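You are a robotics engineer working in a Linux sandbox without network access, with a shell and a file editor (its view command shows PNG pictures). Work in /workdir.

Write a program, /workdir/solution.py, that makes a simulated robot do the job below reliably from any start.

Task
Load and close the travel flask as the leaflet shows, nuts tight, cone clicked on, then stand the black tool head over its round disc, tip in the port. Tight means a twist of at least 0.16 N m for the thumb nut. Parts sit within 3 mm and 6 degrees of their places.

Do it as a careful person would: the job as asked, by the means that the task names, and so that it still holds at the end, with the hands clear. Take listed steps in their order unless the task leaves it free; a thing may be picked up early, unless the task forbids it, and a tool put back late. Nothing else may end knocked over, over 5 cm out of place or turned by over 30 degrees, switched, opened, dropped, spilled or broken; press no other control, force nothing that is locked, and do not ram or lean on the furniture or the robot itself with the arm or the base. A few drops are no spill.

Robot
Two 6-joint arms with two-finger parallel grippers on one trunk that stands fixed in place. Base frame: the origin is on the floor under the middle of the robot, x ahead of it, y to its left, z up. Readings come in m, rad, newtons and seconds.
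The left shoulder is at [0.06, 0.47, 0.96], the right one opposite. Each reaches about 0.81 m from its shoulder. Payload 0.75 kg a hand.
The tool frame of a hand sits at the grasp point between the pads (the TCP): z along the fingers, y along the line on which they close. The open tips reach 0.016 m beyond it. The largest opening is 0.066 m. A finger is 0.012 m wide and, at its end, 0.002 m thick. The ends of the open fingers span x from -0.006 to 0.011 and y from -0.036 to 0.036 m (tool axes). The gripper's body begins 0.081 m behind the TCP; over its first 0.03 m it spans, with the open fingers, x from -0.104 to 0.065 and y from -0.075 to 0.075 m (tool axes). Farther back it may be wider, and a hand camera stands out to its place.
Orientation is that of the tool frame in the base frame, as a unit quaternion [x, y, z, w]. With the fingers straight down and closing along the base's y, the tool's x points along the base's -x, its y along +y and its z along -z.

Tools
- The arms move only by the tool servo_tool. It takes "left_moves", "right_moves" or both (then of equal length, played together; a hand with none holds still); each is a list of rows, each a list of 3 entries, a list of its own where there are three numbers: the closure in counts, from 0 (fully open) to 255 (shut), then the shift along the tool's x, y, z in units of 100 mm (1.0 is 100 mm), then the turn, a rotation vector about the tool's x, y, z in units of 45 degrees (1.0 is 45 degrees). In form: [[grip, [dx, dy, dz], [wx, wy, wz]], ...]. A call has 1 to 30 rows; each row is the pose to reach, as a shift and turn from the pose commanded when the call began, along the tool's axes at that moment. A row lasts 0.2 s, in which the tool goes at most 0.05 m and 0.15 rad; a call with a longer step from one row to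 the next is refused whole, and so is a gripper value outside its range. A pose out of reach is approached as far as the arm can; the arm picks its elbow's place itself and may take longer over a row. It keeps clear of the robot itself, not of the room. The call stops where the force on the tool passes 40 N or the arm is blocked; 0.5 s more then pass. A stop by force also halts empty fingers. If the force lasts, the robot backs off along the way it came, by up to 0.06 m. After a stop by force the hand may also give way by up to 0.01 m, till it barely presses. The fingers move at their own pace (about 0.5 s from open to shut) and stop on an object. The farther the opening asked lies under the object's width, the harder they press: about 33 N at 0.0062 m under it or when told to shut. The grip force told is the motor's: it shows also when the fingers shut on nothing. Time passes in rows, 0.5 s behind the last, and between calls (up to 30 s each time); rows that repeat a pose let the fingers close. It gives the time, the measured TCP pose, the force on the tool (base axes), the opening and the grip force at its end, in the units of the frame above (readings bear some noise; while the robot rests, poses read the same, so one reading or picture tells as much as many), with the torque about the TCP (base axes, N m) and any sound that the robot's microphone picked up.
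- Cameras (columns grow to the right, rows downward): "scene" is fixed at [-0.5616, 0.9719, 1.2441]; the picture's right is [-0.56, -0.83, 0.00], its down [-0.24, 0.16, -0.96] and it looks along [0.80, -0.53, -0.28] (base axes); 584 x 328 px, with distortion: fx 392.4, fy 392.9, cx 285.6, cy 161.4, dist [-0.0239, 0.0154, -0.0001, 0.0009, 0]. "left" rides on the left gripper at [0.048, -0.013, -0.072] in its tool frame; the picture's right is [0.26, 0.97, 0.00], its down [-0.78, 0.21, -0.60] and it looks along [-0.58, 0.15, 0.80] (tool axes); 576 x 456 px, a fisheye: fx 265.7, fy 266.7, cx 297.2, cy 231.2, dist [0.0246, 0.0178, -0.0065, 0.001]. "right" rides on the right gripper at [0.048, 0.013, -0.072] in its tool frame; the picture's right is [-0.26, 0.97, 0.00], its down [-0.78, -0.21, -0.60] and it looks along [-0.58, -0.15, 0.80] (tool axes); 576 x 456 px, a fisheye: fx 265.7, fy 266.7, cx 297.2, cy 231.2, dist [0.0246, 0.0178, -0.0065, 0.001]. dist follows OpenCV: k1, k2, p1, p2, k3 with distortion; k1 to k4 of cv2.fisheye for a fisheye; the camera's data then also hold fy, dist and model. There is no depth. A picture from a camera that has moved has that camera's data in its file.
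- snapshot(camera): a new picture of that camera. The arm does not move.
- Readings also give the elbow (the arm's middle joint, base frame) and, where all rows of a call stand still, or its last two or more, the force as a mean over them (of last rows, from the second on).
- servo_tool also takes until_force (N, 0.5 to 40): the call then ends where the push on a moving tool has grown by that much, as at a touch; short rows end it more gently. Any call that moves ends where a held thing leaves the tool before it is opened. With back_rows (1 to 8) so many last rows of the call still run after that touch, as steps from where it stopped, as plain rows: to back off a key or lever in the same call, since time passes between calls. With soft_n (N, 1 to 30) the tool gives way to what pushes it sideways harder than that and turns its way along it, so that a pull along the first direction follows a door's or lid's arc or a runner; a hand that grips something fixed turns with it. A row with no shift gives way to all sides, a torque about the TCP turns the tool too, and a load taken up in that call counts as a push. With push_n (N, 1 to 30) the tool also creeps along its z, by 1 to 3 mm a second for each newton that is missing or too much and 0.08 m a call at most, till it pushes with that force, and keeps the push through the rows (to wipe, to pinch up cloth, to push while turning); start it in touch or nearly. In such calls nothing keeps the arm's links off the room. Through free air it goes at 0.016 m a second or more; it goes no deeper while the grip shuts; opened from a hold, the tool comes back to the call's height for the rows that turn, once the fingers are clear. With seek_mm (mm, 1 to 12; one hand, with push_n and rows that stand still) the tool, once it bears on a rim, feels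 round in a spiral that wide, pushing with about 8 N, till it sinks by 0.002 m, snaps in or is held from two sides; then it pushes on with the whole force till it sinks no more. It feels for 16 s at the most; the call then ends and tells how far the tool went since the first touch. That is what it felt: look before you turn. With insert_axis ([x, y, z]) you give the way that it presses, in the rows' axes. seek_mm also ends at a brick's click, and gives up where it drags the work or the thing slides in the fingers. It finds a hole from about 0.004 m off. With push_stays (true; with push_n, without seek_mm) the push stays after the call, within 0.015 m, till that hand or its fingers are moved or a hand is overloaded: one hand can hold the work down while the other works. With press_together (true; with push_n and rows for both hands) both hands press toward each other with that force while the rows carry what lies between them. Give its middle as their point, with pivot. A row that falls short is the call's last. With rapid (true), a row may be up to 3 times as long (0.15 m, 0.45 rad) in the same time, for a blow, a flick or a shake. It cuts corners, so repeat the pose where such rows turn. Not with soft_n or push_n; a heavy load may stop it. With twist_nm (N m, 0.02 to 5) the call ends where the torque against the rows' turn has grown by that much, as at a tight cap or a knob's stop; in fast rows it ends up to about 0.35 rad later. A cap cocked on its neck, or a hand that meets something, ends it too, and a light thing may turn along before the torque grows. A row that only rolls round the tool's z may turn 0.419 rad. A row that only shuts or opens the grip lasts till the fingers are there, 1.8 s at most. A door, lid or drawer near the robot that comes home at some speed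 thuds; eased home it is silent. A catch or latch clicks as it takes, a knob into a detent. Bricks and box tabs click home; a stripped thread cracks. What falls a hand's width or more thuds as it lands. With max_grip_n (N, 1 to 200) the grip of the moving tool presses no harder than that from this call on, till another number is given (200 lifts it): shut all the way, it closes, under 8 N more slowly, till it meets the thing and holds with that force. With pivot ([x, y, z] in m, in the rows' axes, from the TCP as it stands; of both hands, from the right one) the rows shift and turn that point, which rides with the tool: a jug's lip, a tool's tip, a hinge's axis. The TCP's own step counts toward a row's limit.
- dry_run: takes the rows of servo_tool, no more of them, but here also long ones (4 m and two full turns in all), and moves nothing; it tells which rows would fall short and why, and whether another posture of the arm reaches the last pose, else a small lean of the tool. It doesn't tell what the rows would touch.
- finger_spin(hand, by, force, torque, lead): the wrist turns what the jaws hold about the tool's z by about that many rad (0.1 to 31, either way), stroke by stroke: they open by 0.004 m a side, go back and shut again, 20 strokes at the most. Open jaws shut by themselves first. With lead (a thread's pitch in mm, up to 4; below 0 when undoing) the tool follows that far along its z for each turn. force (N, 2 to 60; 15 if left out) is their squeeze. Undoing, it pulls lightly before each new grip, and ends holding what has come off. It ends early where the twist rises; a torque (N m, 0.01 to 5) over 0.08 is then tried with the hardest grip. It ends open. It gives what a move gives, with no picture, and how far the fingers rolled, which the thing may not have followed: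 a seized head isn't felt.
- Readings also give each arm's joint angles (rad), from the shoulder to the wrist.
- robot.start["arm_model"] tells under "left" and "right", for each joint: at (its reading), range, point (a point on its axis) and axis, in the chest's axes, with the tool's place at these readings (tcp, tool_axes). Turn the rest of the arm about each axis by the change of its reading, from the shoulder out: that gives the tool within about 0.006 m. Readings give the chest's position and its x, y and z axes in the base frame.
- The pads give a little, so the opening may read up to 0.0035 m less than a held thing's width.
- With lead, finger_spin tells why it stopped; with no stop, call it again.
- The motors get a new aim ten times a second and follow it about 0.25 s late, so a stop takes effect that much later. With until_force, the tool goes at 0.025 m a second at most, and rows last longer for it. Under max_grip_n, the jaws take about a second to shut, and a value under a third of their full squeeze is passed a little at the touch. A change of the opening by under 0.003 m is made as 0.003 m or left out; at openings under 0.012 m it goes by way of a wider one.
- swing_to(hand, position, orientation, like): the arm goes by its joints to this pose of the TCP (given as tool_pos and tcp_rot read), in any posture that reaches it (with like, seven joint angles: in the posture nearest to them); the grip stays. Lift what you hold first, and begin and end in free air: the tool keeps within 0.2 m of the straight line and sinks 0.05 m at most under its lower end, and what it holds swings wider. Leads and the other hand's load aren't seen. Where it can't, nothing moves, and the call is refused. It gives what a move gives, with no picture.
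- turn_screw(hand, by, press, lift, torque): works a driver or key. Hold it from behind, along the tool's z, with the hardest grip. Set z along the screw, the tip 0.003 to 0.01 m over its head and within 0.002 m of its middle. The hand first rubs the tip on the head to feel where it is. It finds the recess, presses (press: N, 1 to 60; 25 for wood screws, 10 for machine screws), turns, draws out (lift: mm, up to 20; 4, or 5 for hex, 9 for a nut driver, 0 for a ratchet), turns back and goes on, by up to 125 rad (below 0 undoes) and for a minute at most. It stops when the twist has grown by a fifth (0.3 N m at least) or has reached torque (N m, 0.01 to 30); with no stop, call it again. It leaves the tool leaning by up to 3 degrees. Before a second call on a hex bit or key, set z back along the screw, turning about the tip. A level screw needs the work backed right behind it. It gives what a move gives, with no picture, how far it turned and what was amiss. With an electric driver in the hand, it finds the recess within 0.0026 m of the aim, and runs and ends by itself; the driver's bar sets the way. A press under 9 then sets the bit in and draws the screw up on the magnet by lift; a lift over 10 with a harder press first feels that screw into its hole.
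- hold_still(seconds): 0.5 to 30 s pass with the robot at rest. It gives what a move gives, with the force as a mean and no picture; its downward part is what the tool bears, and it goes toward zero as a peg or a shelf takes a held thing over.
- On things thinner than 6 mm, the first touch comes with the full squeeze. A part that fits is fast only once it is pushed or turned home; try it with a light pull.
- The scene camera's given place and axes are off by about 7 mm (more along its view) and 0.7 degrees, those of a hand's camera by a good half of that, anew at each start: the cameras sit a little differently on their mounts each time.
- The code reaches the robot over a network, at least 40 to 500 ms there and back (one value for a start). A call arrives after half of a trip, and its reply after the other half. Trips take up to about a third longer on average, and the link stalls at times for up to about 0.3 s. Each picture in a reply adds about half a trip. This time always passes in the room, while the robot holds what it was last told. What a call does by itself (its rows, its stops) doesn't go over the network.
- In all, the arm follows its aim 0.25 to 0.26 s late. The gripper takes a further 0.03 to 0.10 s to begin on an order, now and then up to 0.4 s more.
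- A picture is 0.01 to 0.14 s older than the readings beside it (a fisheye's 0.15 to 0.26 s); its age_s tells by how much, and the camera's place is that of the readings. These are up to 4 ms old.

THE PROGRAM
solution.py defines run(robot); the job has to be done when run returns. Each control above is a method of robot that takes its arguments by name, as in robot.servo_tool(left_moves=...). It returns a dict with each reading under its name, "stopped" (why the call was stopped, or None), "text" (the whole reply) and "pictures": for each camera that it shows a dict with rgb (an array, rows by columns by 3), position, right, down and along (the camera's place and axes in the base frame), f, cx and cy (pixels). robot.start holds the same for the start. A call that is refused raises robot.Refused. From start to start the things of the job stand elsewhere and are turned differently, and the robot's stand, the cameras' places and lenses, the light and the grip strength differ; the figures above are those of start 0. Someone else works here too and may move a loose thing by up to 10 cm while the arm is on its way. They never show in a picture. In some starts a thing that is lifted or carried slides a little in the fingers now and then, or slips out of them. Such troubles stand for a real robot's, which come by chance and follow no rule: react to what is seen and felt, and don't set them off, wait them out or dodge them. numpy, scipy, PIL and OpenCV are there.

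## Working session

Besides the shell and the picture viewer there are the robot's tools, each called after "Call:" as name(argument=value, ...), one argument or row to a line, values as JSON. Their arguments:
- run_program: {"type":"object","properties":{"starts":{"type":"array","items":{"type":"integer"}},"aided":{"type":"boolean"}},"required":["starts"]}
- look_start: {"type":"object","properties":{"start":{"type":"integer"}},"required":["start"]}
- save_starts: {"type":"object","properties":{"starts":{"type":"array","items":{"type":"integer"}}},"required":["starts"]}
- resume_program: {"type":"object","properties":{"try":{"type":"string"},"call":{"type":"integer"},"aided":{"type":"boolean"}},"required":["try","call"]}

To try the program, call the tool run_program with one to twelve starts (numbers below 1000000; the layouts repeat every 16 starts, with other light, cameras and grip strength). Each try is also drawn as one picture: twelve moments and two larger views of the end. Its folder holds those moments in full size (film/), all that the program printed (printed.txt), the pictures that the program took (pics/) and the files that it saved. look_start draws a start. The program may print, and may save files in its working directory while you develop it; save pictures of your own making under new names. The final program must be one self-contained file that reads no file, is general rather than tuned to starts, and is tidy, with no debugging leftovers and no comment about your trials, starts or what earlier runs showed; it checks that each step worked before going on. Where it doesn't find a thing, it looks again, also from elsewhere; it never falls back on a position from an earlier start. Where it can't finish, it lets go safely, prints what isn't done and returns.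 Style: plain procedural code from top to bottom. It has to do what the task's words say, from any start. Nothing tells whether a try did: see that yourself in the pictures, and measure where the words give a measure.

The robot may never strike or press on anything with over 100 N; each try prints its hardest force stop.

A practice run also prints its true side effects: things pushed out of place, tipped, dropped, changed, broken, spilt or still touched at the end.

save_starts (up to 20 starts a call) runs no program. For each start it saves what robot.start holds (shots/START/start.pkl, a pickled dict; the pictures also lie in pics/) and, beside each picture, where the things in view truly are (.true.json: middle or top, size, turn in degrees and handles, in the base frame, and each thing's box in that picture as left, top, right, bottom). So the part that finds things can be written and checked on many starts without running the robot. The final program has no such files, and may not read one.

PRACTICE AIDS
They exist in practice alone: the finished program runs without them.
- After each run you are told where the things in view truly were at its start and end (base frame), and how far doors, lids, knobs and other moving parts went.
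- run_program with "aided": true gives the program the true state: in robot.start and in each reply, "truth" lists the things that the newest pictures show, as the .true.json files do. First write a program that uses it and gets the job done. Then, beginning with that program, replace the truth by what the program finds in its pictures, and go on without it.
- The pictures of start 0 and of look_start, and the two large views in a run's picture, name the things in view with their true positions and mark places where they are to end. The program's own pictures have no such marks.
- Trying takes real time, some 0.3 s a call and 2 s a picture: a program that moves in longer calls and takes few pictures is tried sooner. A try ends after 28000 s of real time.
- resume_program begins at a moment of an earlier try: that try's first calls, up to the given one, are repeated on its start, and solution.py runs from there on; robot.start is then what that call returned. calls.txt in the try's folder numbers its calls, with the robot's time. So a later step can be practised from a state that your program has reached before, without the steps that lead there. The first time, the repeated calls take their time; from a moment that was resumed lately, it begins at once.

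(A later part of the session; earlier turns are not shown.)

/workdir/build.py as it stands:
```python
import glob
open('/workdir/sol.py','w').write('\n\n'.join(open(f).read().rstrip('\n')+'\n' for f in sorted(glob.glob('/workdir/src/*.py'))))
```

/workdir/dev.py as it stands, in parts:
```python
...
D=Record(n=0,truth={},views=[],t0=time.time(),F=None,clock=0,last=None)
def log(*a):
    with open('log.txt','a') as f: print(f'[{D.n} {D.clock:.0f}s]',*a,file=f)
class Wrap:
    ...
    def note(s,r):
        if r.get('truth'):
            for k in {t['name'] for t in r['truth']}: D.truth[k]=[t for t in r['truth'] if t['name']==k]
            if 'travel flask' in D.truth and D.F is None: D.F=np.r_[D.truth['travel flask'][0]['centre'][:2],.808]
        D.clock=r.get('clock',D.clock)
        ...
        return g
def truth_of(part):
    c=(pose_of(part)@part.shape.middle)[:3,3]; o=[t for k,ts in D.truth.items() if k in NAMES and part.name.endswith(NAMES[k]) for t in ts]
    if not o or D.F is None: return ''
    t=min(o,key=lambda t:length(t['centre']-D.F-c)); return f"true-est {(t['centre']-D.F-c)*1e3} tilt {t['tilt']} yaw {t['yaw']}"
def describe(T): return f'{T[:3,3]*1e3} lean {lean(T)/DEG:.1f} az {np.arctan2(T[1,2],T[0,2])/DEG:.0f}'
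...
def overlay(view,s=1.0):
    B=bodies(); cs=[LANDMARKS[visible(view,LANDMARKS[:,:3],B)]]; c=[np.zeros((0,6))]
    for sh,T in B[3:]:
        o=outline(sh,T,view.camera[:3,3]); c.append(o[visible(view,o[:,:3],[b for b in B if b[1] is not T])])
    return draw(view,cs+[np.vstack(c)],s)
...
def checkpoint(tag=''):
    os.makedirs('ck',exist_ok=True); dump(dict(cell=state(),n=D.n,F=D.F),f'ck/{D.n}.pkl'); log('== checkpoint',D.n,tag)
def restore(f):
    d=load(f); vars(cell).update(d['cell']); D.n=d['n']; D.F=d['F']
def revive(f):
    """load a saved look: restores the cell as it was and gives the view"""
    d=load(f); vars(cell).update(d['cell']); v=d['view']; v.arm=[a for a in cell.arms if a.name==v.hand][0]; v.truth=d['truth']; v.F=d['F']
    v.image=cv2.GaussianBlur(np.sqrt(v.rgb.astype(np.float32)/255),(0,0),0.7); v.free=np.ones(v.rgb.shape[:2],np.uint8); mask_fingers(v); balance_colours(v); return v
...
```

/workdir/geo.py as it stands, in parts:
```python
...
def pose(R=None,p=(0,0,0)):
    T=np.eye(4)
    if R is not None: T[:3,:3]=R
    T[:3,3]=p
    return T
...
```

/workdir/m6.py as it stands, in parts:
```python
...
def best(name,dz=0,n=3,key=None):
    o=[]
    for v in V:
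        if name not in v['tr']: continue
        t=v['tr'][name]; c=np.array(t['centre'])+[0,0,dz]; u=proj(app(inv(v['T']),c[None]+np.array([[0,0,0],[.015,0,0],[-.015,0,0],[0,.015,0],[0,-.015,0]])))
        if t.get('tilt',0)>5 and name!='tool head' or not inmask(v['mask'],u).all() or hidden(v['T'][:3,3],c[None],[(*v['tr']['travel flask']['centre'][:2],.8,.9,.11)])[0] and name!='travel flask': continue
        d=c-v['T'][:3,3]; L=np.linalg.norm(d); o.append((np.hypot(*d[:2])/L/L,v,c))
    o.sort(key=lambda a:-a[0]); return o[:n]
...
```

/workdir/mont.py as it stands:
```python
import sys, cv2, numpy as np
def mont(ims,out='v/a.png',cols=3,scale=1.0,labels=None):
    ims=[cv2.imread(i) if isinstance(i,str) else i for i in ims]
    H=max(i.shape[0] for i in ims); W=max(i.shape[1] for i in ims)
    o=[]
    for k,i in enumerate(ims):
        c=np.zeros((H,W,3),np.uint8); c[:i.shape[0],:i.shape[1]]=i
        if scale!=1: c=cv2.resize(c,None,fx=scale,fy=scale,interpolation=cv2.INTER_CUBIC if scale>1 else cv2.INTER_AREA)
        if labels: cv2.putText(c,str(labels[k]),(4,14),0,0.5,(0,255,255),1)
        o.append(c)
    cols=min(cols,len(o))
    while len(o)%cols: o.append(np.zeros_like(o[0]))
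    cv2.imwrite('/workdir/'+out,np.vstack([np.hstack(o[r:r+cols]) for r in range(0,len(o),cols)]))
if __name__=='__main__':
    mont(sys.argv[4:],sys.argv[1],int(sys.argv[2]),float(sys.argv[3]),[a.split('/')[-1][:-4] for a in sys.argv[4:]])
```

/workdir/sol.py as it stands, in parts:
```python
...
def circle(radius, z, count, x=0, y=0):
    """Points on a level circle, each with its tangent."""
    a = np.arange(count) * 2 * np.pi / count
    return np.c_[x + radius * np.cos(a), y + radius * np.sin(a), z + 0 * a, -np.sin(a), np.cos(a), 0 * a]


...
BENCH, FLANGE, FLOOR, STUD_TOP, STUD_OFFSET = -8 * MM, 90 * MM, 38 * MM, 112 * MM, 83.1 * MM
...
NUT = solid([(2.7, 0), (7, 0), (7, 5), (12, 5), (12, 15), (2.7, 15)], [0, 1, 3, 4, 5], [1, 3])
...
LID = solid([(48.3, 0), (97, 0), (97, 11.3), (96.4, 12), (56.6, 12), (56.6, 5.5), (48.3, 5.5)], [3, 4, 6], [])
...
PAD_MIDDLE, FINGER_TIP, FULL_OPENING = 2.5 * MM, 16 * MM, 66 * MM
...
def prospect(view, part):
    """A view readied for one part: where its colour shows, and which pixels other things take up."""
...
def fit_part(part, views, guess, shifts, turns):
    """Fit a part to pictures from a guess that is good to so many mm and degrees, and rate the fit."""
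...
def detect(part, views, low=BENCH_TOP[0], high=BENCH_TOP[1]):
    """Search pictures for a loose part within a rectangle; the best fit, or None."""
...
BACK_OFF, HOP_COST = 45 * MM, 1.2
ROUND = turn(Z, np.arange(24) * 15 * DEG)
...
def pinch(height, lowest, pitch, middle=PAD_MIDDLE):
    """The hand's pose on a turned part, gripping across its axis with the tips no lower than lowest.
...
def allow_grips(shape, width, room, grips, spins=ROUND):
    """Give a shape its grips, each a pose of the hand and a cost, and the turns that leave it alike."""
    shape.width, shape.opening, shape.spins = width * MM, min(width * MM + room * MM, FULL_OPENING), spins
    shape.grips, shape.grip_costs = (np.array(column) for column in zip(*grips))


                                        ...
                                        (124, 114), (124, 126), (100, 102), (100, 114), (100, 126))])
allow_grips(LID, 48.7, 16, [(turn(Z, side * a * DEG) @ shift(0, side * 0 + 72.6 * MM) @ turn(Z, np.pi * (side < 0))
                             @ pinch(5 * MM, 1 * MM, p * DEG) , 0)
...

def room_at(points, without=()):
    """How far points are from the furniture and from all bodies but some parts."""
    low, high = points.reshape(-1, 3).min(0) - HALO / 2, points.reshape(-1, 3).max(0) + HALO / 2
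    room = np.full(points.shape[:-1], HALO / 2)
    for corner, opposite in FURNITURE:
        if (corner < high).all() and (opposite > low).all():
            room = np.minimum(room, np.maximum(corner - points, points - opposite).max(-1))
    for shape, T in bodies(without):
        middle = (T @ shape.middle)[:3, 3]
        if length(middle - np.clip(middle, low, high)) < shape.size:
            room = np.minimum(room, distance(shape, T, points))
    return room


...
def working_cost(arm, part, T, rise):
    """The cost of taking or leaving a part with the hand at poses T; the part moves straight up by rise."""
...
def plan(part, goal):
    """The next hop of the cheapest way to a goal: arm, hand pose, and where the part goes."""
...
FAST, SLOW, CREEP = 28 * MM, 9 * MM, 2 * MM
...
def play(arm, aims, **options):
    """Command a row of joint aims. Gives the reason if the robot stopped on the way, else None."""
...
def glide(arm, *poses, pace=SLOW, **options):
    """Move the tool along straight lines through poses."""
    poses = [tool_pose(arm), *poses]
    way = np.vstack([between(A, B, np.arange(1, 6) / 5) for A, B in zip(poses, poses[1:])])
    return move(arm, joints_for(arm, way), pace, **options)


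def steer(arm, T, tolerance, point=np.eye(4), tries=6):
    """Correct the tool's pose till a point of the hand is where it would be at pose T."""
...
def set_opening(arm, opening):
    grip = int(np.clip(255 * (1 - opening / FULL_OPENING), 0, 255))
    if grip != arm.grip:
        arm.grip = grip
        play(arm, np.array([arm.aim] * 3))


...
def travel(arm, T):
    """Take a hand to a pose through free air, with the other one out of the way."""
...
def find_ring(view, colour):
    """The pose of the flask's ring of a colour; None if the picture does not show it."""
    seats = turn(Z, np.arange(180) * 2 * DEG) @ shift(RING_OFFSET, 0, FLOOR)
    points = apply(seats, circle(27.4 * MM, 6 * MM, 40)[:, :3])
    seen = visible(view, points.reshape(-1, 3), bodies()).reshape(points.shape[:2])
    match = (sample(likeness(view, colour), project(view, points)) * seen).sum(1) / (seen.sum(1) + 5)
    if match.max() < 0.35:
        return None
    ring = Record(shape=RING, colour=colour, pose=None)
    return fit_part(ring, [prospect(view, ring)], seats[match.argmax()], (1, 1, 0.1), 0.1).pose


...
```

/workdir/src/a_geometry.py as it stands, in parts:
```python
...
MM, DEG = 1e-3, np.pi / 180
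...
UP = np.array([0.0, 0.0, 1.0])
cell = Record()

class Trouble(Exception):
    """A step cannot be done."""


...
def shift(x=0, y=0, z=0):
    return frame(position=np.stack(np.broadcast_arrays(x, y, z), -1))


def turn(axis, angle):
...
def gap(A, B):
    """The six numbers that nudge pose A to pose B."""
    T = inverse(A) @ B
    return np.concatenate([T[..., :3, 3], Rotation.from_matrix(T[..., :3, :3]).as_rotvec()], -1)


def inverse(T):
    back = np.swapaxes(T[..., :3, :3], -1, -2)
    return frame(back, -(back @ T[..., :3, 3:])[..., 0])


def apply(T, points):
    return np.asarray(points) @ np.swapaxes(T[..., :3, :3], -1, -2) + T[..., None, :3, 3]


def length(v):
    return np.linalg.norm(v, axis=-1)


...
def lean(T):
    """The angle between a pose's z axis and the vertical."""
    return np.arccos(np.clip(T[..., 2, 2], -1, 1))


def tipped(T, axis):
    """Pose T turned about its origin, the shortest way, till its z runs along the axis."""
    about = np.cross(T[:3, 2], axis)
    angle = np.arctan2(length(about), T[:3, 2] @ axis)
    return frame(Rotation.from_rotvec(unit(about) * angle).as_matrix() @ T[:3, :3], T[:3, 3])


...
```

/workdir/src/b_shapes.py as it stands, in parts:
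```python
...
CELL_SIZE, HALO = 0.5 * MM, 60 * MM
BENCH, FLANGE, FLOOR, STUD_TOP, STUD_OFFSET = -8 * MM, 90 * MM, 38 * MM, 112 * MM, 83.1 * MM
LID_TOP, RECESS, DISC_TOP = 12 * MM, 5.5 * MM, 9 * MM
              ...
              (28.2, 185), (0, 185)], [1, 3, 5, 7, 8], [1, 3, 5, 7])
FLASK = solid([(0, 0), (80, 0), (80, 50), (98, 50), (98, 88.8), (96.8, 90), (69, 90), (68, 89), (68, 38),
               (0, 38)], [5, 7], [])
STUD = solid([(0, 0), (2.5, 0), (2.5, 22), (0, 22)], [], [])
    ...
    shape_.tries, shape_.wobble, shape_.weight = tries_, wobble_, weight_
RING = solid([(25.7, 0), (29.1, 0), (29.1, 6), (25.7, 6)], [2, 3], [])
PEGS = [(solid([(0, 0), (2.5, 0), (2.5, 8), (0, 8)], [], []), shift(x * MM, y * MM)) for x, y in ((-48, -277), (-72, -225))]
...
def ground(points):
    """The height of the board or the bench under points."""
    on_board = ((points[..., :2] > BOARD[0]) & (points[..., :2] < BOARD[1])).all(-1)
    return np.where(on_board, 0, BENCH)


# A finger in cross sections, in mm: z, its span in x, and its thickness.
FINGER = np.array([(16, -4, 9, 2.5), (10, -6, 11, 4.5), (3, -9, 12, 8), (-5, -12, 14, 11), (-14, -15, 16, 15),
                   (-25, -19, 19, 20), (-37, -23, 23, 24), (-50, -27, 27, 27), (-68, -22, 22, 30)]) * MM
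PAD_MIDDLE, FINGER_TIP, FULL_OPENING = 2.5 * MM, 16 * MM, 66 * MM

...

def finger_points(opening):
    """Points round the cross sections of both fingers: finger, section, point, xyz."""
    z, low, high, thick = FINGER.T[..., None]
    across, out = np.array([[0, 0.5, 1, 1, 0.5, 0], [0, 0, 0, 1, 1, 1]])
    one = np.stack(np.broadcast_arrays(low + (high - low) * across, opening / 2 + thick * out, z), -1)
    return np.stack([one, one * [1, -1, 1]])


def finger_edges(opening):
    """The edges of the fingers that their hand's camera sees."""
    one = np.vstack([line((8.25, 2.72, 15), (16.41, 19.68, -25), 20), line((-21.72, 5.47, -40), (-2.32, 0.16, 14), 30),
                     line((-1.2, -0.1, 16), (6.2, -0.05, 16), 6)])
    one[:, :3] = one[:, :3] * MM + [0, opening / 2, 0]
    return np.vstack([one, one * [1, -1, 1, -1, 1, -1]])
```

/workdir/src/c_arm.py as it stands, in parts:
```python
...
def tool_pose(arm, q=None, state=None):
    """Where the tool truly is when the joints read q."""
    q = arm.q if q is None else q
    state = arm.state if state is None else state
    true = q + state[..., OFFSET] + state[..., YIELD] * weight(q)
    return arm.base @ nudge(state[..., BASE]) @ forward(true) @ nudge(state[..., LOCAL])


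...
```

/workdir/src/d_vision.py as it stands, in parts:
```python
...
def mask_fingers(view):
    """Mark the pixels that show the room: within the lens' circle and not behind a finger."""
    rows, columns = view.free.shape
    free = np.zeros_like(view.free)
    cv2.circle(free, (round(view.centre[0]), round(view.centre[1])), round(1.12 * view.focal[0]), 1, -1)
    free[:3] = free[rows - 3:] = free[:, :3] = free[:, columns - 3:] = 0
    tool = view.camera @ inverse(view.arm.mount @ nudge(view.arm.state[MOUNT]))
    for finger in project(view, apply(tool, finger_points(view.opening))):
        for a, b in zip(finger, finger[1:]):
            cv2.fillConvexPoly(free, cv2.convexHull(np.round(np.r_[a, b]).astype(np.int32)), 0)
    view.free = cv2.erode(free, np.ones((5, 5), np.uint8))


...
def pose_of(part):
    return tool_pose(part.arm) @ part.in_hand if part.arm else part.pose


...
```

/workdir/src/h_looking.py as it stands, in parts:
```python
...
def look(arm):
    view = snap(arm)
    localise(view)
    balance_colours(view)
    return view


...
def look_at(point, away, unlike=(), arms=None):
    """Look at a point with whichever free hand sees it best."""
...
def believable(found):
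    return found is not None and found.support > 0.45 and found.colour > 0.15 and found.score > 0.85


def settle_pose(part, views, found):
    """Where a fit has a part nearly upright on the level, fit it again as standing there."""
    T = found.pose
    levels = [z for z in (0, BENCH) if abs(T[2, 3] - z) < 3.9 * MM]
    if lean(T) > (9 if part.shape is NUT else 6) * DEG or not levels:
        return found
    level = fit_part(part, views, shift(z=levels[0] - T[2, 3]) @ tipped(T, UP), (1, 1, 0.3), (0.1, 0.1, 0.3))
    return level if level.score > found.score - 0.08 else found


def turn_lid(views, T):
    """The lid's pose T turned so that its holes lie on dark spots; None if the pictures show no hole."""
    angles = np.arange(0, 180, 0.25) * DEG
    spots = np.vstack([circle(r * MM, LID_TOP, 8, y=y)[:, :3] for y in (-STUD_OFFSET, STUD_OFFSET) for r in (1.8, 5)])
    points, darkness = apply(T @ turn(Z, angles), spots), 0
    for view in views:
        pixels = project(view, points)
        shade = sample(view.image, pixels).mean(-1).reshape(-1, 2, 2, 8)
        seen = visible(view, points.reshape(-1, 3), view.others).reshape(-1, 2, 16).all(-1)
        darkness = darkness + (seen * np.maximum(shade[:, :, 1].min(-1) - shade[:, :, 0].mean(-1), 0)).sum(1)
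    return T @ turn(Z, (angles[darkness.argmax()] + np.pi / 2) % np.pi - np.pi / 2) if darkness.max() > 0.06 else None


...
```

View /workdir/runs/008_start1/survey.jpg

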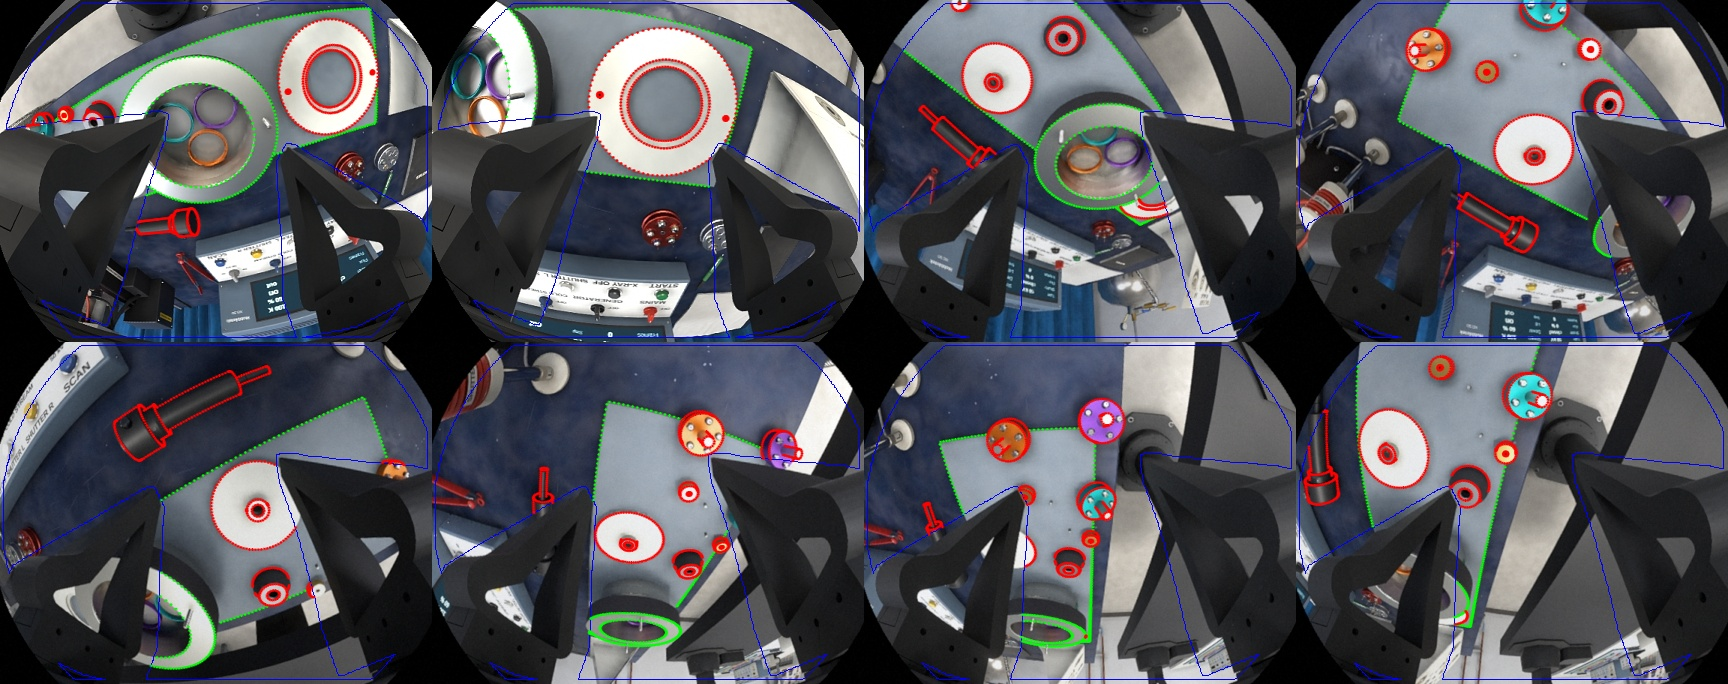

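```bash
cd /workdir; python3 - <<'E'
def sub(f,a,b,n=1):
    s=open(f).read(); assert a in s,(f,a); open(f,'w').write(s.replace(a,b,n))
f='src/h_looking.py'
s=open(f).read()
a=s.index('def settle_pose(');b=s.index('def turn_lid')
s=s[:a]+'''def settle(part, views, found):
    """Fit a part on the bench again, moved along the line of sight till it rests there."""
    T, shape = found.pose, part.shape
    if T[2, 3] > 25 * MM:
        return found
    level = lean(T) < (10 if shape is NUT else 6) * DEG
    T = tipped(T, UP) if level else T
    sight = (T @ shape.middle - views[0].camera)[:3, 3]
    for _ in range(2):
        skin = apply(T, shape.skin)
        T = shift(*sight / -sight[2] * np.clip((skin[:, 2] - ground(skin)).min(), -5 * MM, 5 * MM)) @ T
    rested = fit_part(part, views, T, (1, 1, 0.2) if level else 0.5, (0.1, 0.1, 0.3) if level else (2, 2, 0.1))
    return rested if rested.score > found.score - 0.1 else found


def refit(part, views):
    """Fit a part near its known place, and tell whether it is still there."""
    views = [prospect(view, part) for view in views]
    found = fit_part(part, views, part.pose, 3, (part.shape.wobble / 2,) * 2 + (0.1,))
    found = settle(part, views, found)
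    note("refit", part, found)
    if believable(found):
        part.pose = found.pose
    return believable(found)


def search(part, views=()):
    """Find a part that is not where it was: in the pictures at hand, then from place to place."""
    near = [] if part.pose is None else [part.pose[:3, 3] * [1, 1, 0]]
    part.pose, views = None, list(views)
    for point in near + [(x, y, 0) for y in (-0.2, -0.36, 0.2, 0, -0.5) for x in (-0.08, 0.12)] + [None]:
        found = detect(part, views[-4:]) if views else None
        note("search", part, found)
        if believable(found):
            part.pose = found.pose
            return
        view = point is not None and look_at(point, 0.15, views)
        if view and view.localised:
            views.append(view)
    raise Trouble(f"the {part.name} was not found")


'''+s[b:]
open(f,'w').write(s)
sub('src/a_geometry.py','''class Trouble''','''def note(*words):
    pass


class Trouble''')
E
cat > src/i_handling.py <<'E'
# ---------------------------------------------------------------- taking and placing

def squeeze(arm):
    arm.grip = 255
    play(arm, np.array([arm.aim] * 4))


def holds(arm, shape):
    return -5 * MM < arm.opening - shape.width < 3 * MM


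def drop_from_hand(arm):
    """Note that a hand no longer holds its part."""
    part = arm.part
    part.pose, part.arm, arm.part = pose_of(part), None, None


def measure_in_hand(arm):
    """Look at the held part, and keep how it sits between the fingers."""
    part, view = arm.part, look(arm)
    tool = tool_pose(arm)
    found = fit_part(part, [prospect(view, part)], tool @ part.in_hand, (1.5, 0.5, 1), (0.7, 3, 0.1))
    note("in hand", part, found)
    if found.support > 0.4:
        part.in_hand = inverse(tool) @ found.pose
    return view


def retreat(arm):
    glide(arm, tool_pose(arm) @ shift(z=-BACK_OFF), pace=FAST / 2)


def take(part, hop):
    """Grip a part as planned and lift it. Tells whether the hand has it."""
    arm, shape, planned = hop.arm, part.shape, part.pose
    set_opening(arm, shape.opening)
    travel(arm, part.pose @ hop.grip @ shift(z=-BACK_OFF))
    for away in (14 * MM, 0):
        view = look(arm)
        if not refit(part, [view]):
            search(part, [view])
            return False
        T = part.pose @ hop.grip
        if length(gap(planned, part.pose) * [1, 1, 1, 0.04, 0.04, 0]) > 7 * MM:
            return False
        glide(arm, T @ shift(z=-away))
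    steer(arm, T, 1.3 * MM, tries=2)
    note("grip", part, gap(T, tool_pose(arm)))
    squeeze(arm)
    if not holds(arm, shape):
        set_opening(arm, shape.opening)
        retreat(arm)
        return False
    part.in_hand = inverse(tool_pose(arm)) @ part.pose
    part.in_hand[Y, 3] = inverse(hop.grip)[Y, 3]
    if shape is not LID:
        part.in_hand = part.in_hand @ turn(Z, np.arctan2(-part.in_hand[Y, X], part.in_hand[Y, Y]))
    part.arm, arm.part = arm, part
    glide(arm, shift(z=part.rise) @ tool_pose(arm))
    measure_in_hand(arm)
    return True


def hand_at(part, goal):
    """The turn of a goal pose at which the hand holds the part best."""
    poses = goal.pose @ part.shape.spins
    cost = working_cost(part.arm, part, poses @ inverse(part.in_hand), goal.rise)
    return poses[cost.argmin()] if np.isfinite(cost.min()) else None


def hover(part, place, height):
    """Bring a held part over its place, looking and correcting till it hangs there."""
    arm = part.arm
    for attempt in range(3):
        glide(arm, shift(z=height) @ place @ inverse(part.in_hand))
        measure_in_hand(arm)
        miss = (pose_of(part) - place)[:2, 3]
        note("hover", part, miss)
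        if length(miss) < 1 * MM:
            break


def let_go(arm):
    shape = arm.part.shape
    drop_from_hand(arm)
    set_opening(arm, shape.opening)
    retreat(arm)
E
cat >> dev.py <<'E'
def _note(what,part=None,x=None):
    t=''
    if isinstance(x,Record): t=f'{describe(x.pose)} sup {x.support:.2f} col {x.colour:.2f} n {x.count}'+(f' chg {gap(pose_of(part),x.pose)*[1e3,1e3,1e3,57,57,57]}' if part.pose is not None else '')
    elif isinstance(x,np.ndarray): t=str(x*[1e3,1e3,1e3,57,57,57][:len(x)])
    elif x is not None: t=str(x)
    if what in('refit','in hand'): t+=' | '+truth_of(part,x.pose)
    log(what,part.name if part else '',t)
sol.note=_note
E
python3 - <<'E'
s=open('/workdir/dev.py').read()
s=s.replace("def truth_of(part):\n    c=(pose_of(part)@part.shape.middle)[:3,3]","def truth_of(part,T=None):\n    c=((pose_of(part) if T is None else T)@part.shape.middle)[:3,3]")
s=s.replace('''return f"true-est {(t['centre']-D.F-c)*1e3} tilt {t['tilt']} yaw {t['yaw']}"''','''return f"true-est {(t['centre']-D.F-c)*1e3} tilt {t['tilt']}"''')
open('/workdir/dev.py','w').write(s)
E
cat > exp.py <<'E'
from dev import *
def run(robot):
    restore('/workdir/runs/008_start0/ck/38.pkl'); cell.robot=robot
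    for part in cell.parts[2:5]:
        goal=Record(pose=part.seat,rise=62*MM,weight=1,grip_costs=0)
        for k in range(3):
            hop=plan(part,goal); log('plan',part.name,hop.arm.name,hop.last,round(hop.cost,2),describe(part.pose@hop.grip))
            if take(part,hop): break
        arm=part.arm; log('width',arm.opening)
        place=hand_at(part,goal); travel(arm,shift(z=goal.rise)@place@inverse(part.in_hand)); measure_in_hand(arm)
        hover(part,place,10*MM); checkpoint()
        glide(arm,shift(z=-1*MM)@place@inverse(part.in_hand),pace=CREEP); log('down',describe(pose_of(part)),arm.force); measure_in_hand(arm)
        if pose_of(part)[2,3]>FLOOR+2.5*MM:
            play(arm,np.array([arm.aim]*3),push_n=8,seek_mm=4,insert_axis=(-tool_pose(arm)[2,:3]).tolist()); log('seek',describe(pose_of(part)),arm.force); measure_in_hand(arm)
        let_go(arm); refit(part,[look(arm)]); checkpoint()
E
python3 build.py
```

```text
(no output)
```

Call:
resume_program(
  try="008_start0",
  call=38,
  aided=true,
)

```text
start 0: the program ran to its end; ended at 152 s after 48 calls; force stops 0; side effects: dw purple is still touched; picture: runs/009_start0/film.png
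truly, at the start (base frame, m): orange mini puck middle [0.44, -0.128, 0.83], turned -180.0 degrees; purple mini puck middle [0.51, -0.209, 0.828], turned 44.0 degrees; teal mini puck middle [0.337, -0.16, 0.83], turned -90.0 degrees; small ring lid middle [0.415, 0.405, 0.814], turned -90.0 degrees; small round disc middle [0.46, -0.005, 0.818], turned -90.0 degrees; tool head middle [0.605, -0.004, 0.825], turned 147.0 degrees; thumb nut middle [0.292, -0.094, 0.812], turned 88.0 degrees; thumb nut middle [0.498, -0.115, 0.815], turned -50.0 degrees; port cone middle [0.347, 0.025, 0.821], turned -90.0 degrees; travel flask middle [0.415, 0.18, 0.864], turned -90.0 degrees; flask board middle [0.415, 0.155, 0.808], turned -90.0 degrees; yellow cable tag middle [0.381, -0.548, 0.825], turned to 0.0 degrees (shut -70.0, open 70.0); small spot lamp middle [0.598, -0.515, 0.943], turned -90.0 degrees
truly, at the end (base frame, m): orange mini puck middle [0.44, -0.128, 0.83], turned -180.0 degrees; purple mini puck middle [0.51, -0.21, 0.854], turned 44.0 degrees; teal mini puck middle [0.397, 0.148, 0.866], turned 163.0 degrees; small ring lid middle [0.415, 0.405, 0.814], turned -90.0 degrees; small round disc middle [0.46, -0.005, 0.818], turned -90.0 degrees; tool head middle [0.605, -0.004, 0.825], turned 147.0 degrees; thumb nut middle [0.292, -0.094, 0.812], turned 88.0 degrees; thumb nut middle [0.498, -0.115, 0.815], turned -50.0 degrees; port cone middle [0.347, 0.025, 0.821], turned -90.0 degrees; left shutter lamp middle [0.602, -0.223, 0.885], turned -90.0 degrees; x-ray lamp middle [0.564, -0.3, 0.885], turned -90.0 degrees; right shutter lamp middle [0.549, -0.376, 0.885], turned -90.0 degrees; left mirror knob middle [0.69, -0.237, 1.039], turned to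 0.0 degrees (shut -150.0, open 150.0); small spot lamp middle [0.598, -0.515, 0.943], turned -90.0 degrees; yellow cable tag middle [0.381, -0.548, 0.825], turned to 0.0 degrees (shut -70.0, open 70.0); flask board middle [0.415, 0.155, 0.808], turned -90.0 degrees
truly, parts that move: yellow cable tag turns from -70 (shut) to 70 (open) degrees: 0 at the start, 0 to 0 on the way, 0 at the end; scan button slides from 0 (shut) to 3 (open) mm: -0 at the start, -0 to -0 on the way, -0 at the end; right shutter button slides from 0 (shut) to 3 (open) mm: -0 at the start, -0 to -0 on the way, -0 at the end; left shutter button slides from 0 (shut) to 3 (open) mm: -0 at the start, -0 to -0 on the way, -0 at the end; cream cable tag turns from -70 (shut) to 70 (open) degrees: -0 at the start, -0 to -0 on the way, -0 at the end; left mirror knob turns from -150 (shut) to 150 (open) degrees: 0 at the start, 0 to 0 on the way, 0 at the end
Traceback (most recent call last):
  File "/workdir/dev.py", line 76, in run
    try: exp.run(w)
         ~~~~~~~^^^
  File "/workdir/exp.py", line 10, in run
    place=hand_at(part,goal); travel(arm,shift(z=goal.rise)@place@inverse(part.in_hand)); measure_in_hand(arm)
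                                         ~~~~~~~~~~~~~~~~~~^~~~~~
ValueError: matmul: Input operand 1 does not have enough dimensions (has 0, gufunc core with signature (n?,k),(k,m?)->(n?,m?) requires 1)

calls 86 clock 152.1 cpu 3
```

```bash
cd /workdir; cut -c1-220 runs/009_start0/log.txt | head -40; cat > show.py <<'E'
"""python3 show.py run_dir [numbers..] : overlay montage of saved looks"""
from dev import *
import glob
from mont import mont
d=sys.argv[1]; fs=sorted(glob.glob(f'runs/{d}/lk/*.pkl')); a=[x for x in sys.argv[2:] if x.isdigit()]; o=dict(x.split('=') for x in sys.argv[2:] if '=' in x)
if a: fs=[f for f in fs if int(f[-8:-4]) in map(int,a)]
s=float(o.get('s',.75)); ims=[]
for f in fs:
    v=revive(f); im=overlay(v,s) if o.get('raw','0')=='0' else cv2.resize(np.ascontiguousarray(v.rgb[...,::-1]),None,fx=s,fy=s,interpolation=cv2.INTER_CUBIC)
    if 'c' in o: x0,y0,x1,y1=[int(float(k)*s) for k in o['c'].split(',')]; im=im[y0:y1,x0:x1].copy()
    cv2.putText(im,f[-8:-4],(4,16),0,.5,(0,255,255),1); ims.append(im)
n=int(o.get('n',4)); ims+=[ims[0]*0]*(-len(ims)%n)
cv2.imwrite('v/a.jpg',np.vstack([np.hstack(ims[k:k+n]) for k in range(0,len(ims),n)]),[1,90])
E
python3 show.py 009_start0 c=90,40,490,400 s=1
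```

```text
[38 63s] plan teal puck left True 0.8 [ -83.3 -334.8   45.3] lean 143.7 az -45
[46 84s] refit teal puck [ -77.4 -340.5   -0.1] lean 0.0 az -96 sup 0.61 col 0.65 n 97 chg [ 1.2 -0.7 -2.1 -0.3 -0.6 -0. ] | true-est [-0.6  0.5  0.1] tilt 0
[49 88s] refit teal puck [ -78.8 -340.5    0. ] lean 0.0 az -67 sup 0.70 col 0.62 n 78 chg [-1.5  0.   0.1 -0.   0.  -0. ] | true-est [ 0.8  0.5 -0. ] tilt 0
[50 90s] grip teal puck [ 0.8  0.1 -1.8 -0.2  0.1  0.2]
[54 95s]   look: weak localisation 0.9
[54 95s] in hand teal puck [ -78.  -338.5   22.9] lean 1.3 az -70 sup 0.85 col 0.51 n 19 chg [-0.6  0.3  0.2  0.  -0.4 -0. ] | true-est [ 0.8 -0.   0.1] tilt 1
[54 95s] width 0.0119
[59 110s] in hand teal puck [-19.9 -31.   99.5] lean 1.1 az -10 sup 0.85 col 0.60 n 19 chg [-0.4 -0.2  0.  -0.2  0.6  0. ] | true-est [ 0.5  0.1 -0.5] tilt 1
[62 114s] in hand teal puck [-18.2 -30.1  45.9] lean 0.3 az -86 sup 0.95 col 0.22 n 19 chg [ 0.1  0.3 -0.   0.2 -0.2  0. ] | true-est [-0.8  0.1  0.1] tilt 1
[62 114s] hover teal puck [-0.1  1.6]
[65 117s] in hand teal puck [-17.5 -31.4  48.8] lean 0.0 az 127 sup 0.91 col 0.16 n 19 chg [-0.   0.  -0.   0.1 -0.  -0. ] | true-est [-0.5 -0.6  0.2] tilt 0
[65 117s] hover teal puck [0.6 0.2]
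[65 117s] == checkpoint 65 
[66 120s] down [-17.9 -31.7  36.6] lean 0.2 az 30 [0.6 0.1 1.7]
[68 121s] in hand teal puck [-18.3 -31.6  36.1] lean 0.4 az 33 sup 0.87 col 0.35 n 19 chg [-0.1  0.1 -0.1  0.   0.1  0. ] | true-est [ 0.2 -0.5 -0.1] tilt 0
[72 126s] refit teal puck [-19.3 -31.7  35.1] lean 0.1 az -86 sup 0.71 col 0.36 n 85 chg [-0.9  0.4 -1.   0.1 -0.4 -0. ] | true-est [ 1.3 -0.3  0.9] tilt 0
[72 126s] == checkpoint 72 
[72 126s] plan purple puck right False 2.32 [  92.3 -390.2   43.7] lean 162.1 az -33
[78 142s]   look: weak localisation 0.0
[78 142s] refit purple puck [  96.  -381.2   -1.4] lean 17.2 az -89 sup 0.66 col 0.63 n 91 chg [ 0.4  0.8 -1.9 -0.2  0.3  0. ] | true-est [-1.1 -1.3  0.4] tilt 18
[81 145s]   look: weak localisation 0.0
[81 145s] refit purple puck [  95.5 -380.4   -0.4] lean 17.9 az -88 sup 0.70 col 0.62 n 64 chg [-0.5  1.1  0.7  0.6  0.5 -0. ] | true-est [-0.7 -1.9 -0.6] tilt 18
[82 147s] grip purple puck [-1.2 -0.5  0.2  0.  -0.   0. ]
[86 152s]   look: weak localisation 0.96
[86 152s] in hand purple puck [  95.5 -381.7   25.2] lean 16.2 az -88 sup 0.90 col 0.59 n 29 chg [-0.2 -0.2 -0.   0.2  1.4 -0. ] | true-est [-0.7 -2.2 -0.4] tilt 17
[86 152s] width 0.0119
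[86 152s] Traceback (most recent call last):
  File "/workdir/dev.py", line 76, in run
    try: exp.run(w)
         ~~~~~~~^^^
  File "/workdir/exp.py", line 10, in run
    place=hand_at(part,goal); travel(arm,shift(z=goal.rise)@place@inverse(part.in_hand)); measure_in_hand(arm)
                                         ~~~~~~~~~~~~~~~~~~^~~~~~
ValueError: matmul: Input operand 1 does not have enough dimensions (has 0, gufunc core with signature (n?,k),(k,m?)->(n?,m?) requires 1)
```

View /workdir/v/a.jpg

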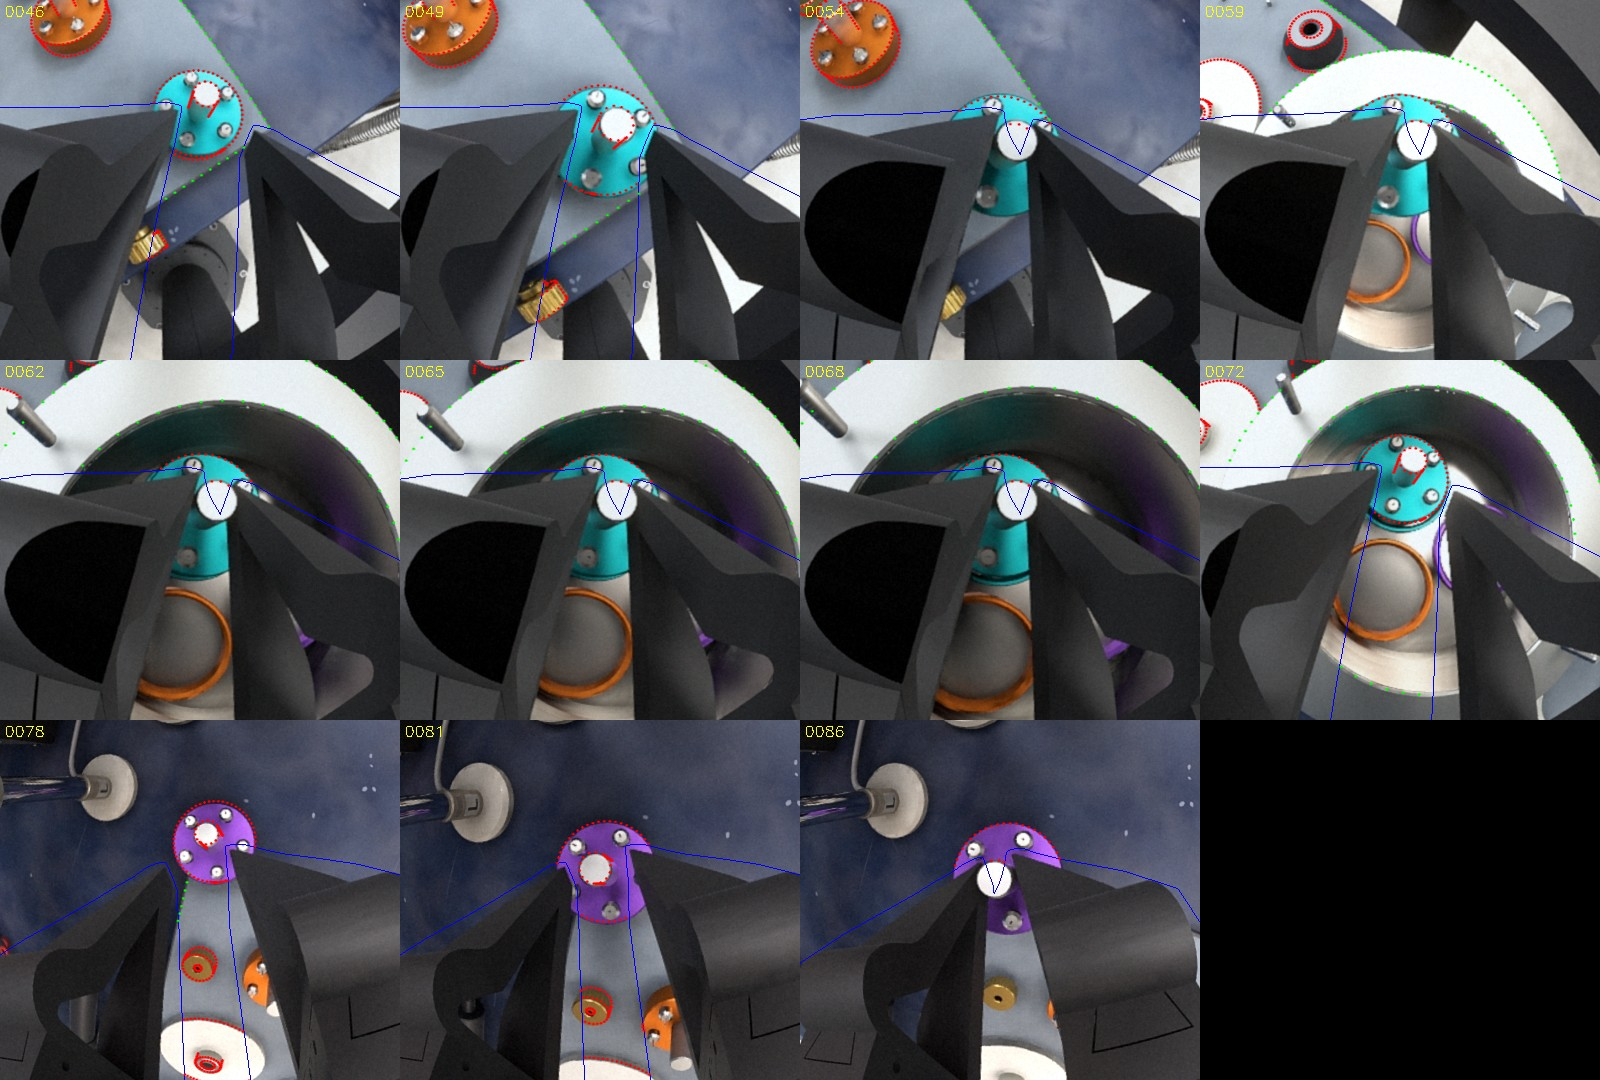

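```bash
cd /workdir; cat > ed.py <<'E'
def sub(f,a,b,n=1):
    f=f if '.' in f else [g for g in __import__('glob').glob('/workdir/src/*.py') if g.split('/')[-1].startswith(f)][0]
    s=open(f).read(); assert a in s,(f,a); open(f,'w').write(s.replace(a,b,n))
def cut(f,a,b,new):
    """replace from marker a up to (not including) marker b (None = end)"""
    f=f if '.' in f else [g for g in __import__('glob').glob('/workdir/src/*.py') if g.split('/')[-1].startswith(f)][0]
    s=open(f).read(); i=s.index(a); j=s.index(b,i+1) if b else len(s); open(f,'w').write(s[:i]+new+s[j:])
E
python3 - <<'E'
from ed import *
sub('b','90 * MM, 38 * MM, 112','90 * MM, 36 * MM, 112')
sub('b','(68, 89), (68, 38),\n               (0, 38)]','(68, 89), (68, 36),\n               (0, 36)]')
sub('b','(29.1, 6), (25.7, 6)','(29.1, 8), (25.7, 8)')
sub('h','circle(27.4 * MM, 6 * MM, 40)','circle(27.4 * MM, 8 * MM, 40)')
cut('b','# A finger in cross sections','PAD_MIDDLE, FINGER_TIP','''# A finger in cross sections, in mm: z, its span in x, and its span outward from the grip.
# FINGER has some room to spare, FINGER_SEEN is what the camera sees of it.
FINGER = np.array([(16, -4, 9, 0, 2.5), (10, -6, 11, 0, 4.5), (3, -9, 12, 0, 8), (-5, -12, 14, 0, 11),
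                   (-14, -15, 16, 0, 15), (-25, -19, 19, 0, 20), (-37, -23, 23, 0, 24), (-50, -27, 27, 0, 27),
                   (-68, -22, 22, 0, 30)]) * MM
FINGER_SEEN = np.array([(16, -1.4, 7, 0, 2.3), (14, -2.3, 8.5, 0.1, 3.2), (-5, -9.2, 12.4, 2, 11.3),
                        (-25, -16.4, 16.4, 4, 19.8), (-37, -20.8, 21, 5.1, 25), (-50, -26, 27, 6.4, 29),
                        (-68, -24, 22, 7, 32)]) * MM
''')
cut('b','def finger_points','def finger_edges','''def finger_points(opening, sections=FINGER):
    """Points round the cross sections of both fingers: finger, section, point, xyz."""
    z, low, high, inner, outer = sections.T[..., None]
    across, out = np.array([[0, 0.5, 1, 1, 0.5, 0], [0, 0, 0, 1, 1, 1]])
    one = np.stack(np.broadcast_arrays(low + (high - low) * across, opening / 2 + inner + (outer - inner) * out, z), -1)
    return np.stack([one, one * [1, -1, 1]])


''')
sub('d','finger_points(view.opening))','finger_points(view.opening, FINGER_SEEN))')
E
python3 build.py; python3 show.py 009_start0 46 54 59 72 78 86 s=1 n=3
```

```text
(no output)
```

View /workdir/v/a.jpg

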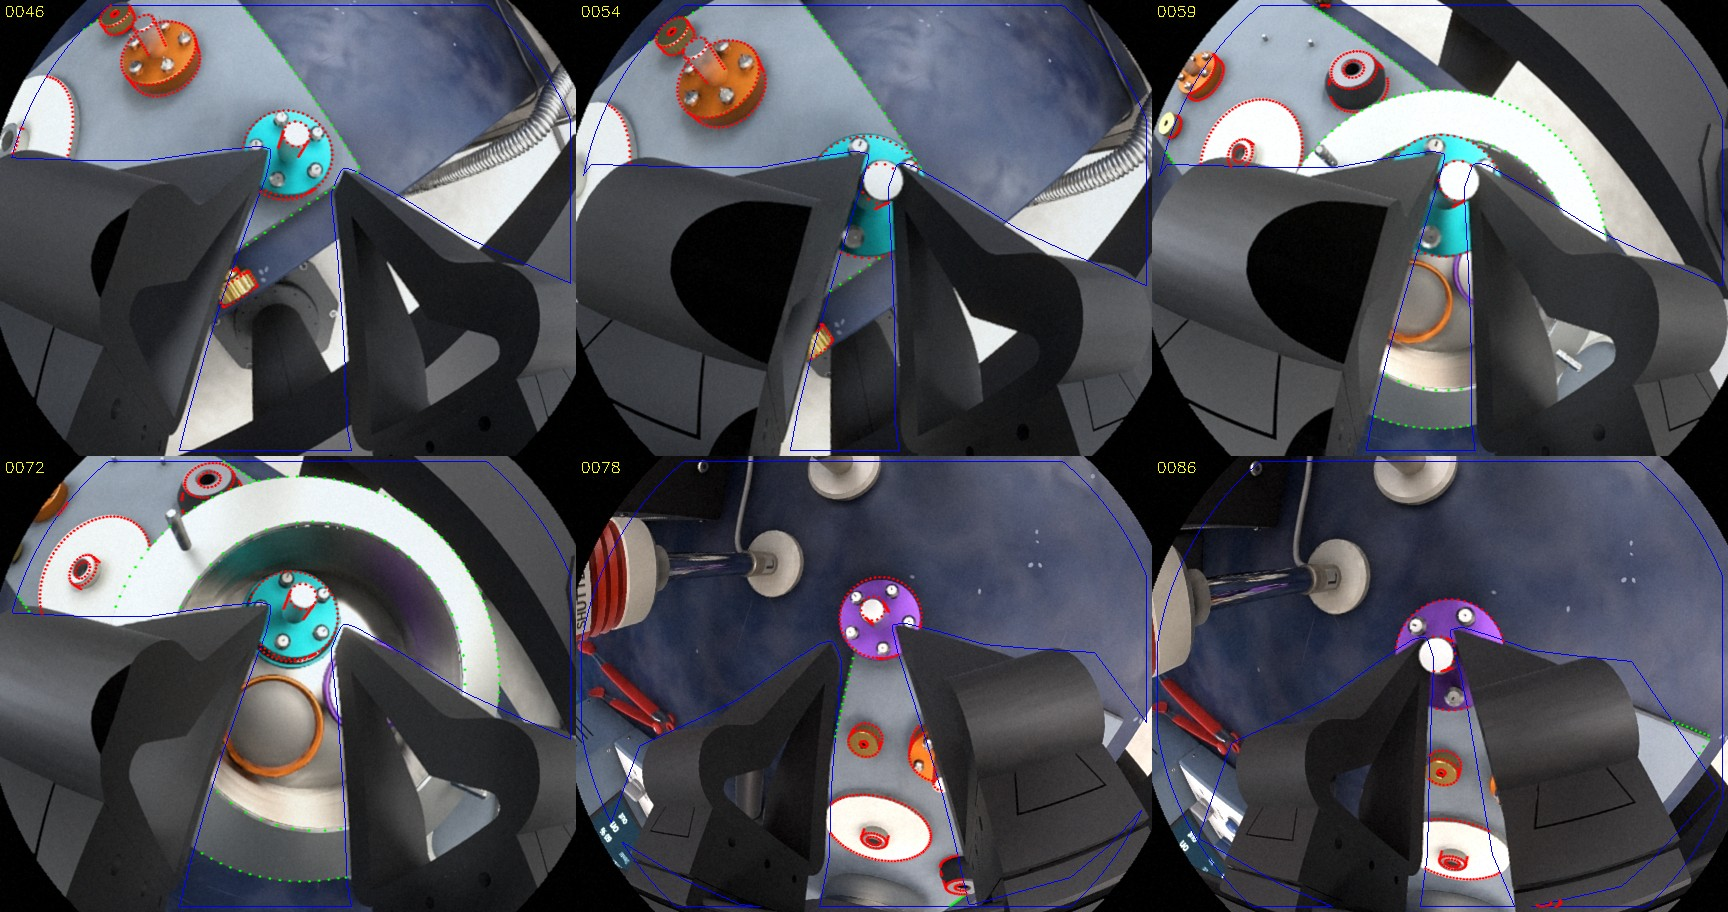

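```bash
cd /workdir; python3 - <<'E'
from ed import *
sub('d','free[:3] = free[rows - 3:] = free[:, :3] = free[:, columns - 3:] = 0','free[:3] = free[round(view.centre[1] + 0.55 * view.focal[1]):] = free[:, :3] = free[:, -3:] = 0')
sub('d','    rows, columns = view.free.shape\n','')
sub('b','(-37, -20.8, 21, 5.1, 25), (-50, -26, 27, 6.4, 29),','(-37, -20.8, 22.5, 5.1, 27), (-50, -26, 27, 6.4, 31),')
sub('b','(-68, -24, 22, 7, 32)]','(-68, -24, 22, 7, 45)]')
cut('f','allow_grips(LID','def room_at','''allow_grips(LID, 48.7, 16, [(turn(Z, a * DEG) @ shift(y=side * 72.6 * MM) @ pinch(5 * MM, 1 * MM, p * DEG), 0)
                            for side in (-1, 1) for a in (-32 * side, -48 * side) for p in (-15, 0, 15)], ROUND[::12])


''')
cut('i','def let_go',None,'''def let_go(arm):
    shape = arm.part.shape
    drop_from_hand(arm)
    set_opening(arm, shape.opening)
    retreat(arm)


def height_over(part, place):
    return pose_of(part)[2, 3] - place[2, 3]


def sink(part, place, depth=1.5 * MM):
    """Lower a held part till it would lie so deep under its place."""
    glide(part.arm, shift(z=-depth) @ place @ inverse(part.in_hand), pace=CREEP)
    note("sunk", part, gap(place, pose_of(part)))
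    note("force", part, part.arm.force / 1000)


def feel_for_hole(arm, force, width=4):
    play(arm, np.array([arm.aim] * 3), push_n=force, seek_mm=width, insert_axis=(-tool_pose(arm)[2, :3]).tolist())


def insert(part, place, depth):
    """Lower a held part into a seat that is so deep. Tells whether it went home."""
    hover(part, place, depth + 3 * MM)
    sink(part, place)
    if height_over(part, place) > 2 * MM:
        feel_for_hole(part.arm, 8)
        note("sought", part, gap(place, pose_of(part)))
    return height_over(part, place) < 2 * MM


def carry(part, goal):
    """Take a held part to above a goal. Gives the turn of the goal that suits the hand."""
    place = hand_at(part, goal)
    travel(part.arm, shift(z=goal.rise) @ place @ inverse(part.in_hand))
    measure_in_hand(part.arm)
    return place


def fetch(part, goal):
    """Get a part into a hand that can bring it to its goal, setting it down between grips if need be."""
    for _ in range(10):
        if part.pose is None:
            search(part)
        hop = plan(part, goal)
        if hop is None:
            raise Trouble(f"no hand can bring the {part.name} to its place")
        note("plan", part, f"{hop.arm.name} last {hop.last} cost {hop.cost:.2f} to {hop.place[:3, 3] * 1000} lean {180 - lean(part.pose @ hop.grip) / DEG:.0f}")
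        if not take(part, hop):
            continue
        if hop.last:
            return carry(part, goal)
        place = carry(part, Record(pose=hop.place, rise=30 * MM))
        glide(hop.arm, shift(z=5 * MM) @ place @ inverse(part.in_hand))
        sink(part, place)
        let_go(hop.arm)
    raise Trouble(f"the {part.name} could not be gripped")
''')
E
cat > exp.py <<'E'
from dev import *
def run(robot):
    restore('/workdir/runs/009_start0/ck/72.pkl'); cell.robot=robot
    for part in cell.parts[3:5]:
        part.seat[2,3]=FLOOR
        place=fetch(part,Record(pose=part.seat,rise=62*MM,weight=1,grip_costs=0))
        insert(part,place,8*MM); arm=part.arm
        let_go(arm); refit(part,[look(arm)]); checkpoint()
    part=cell.parts[0]
    place=fetch(part,Record(pose=shift(z=FLANGE),rise=36*MM,weight=1,grip_costs=0)); log('width',part.arm.opening)
    hover(part,place,25*MM); checkpoint()
E
python3 build.py
```

```text
(no output)
```

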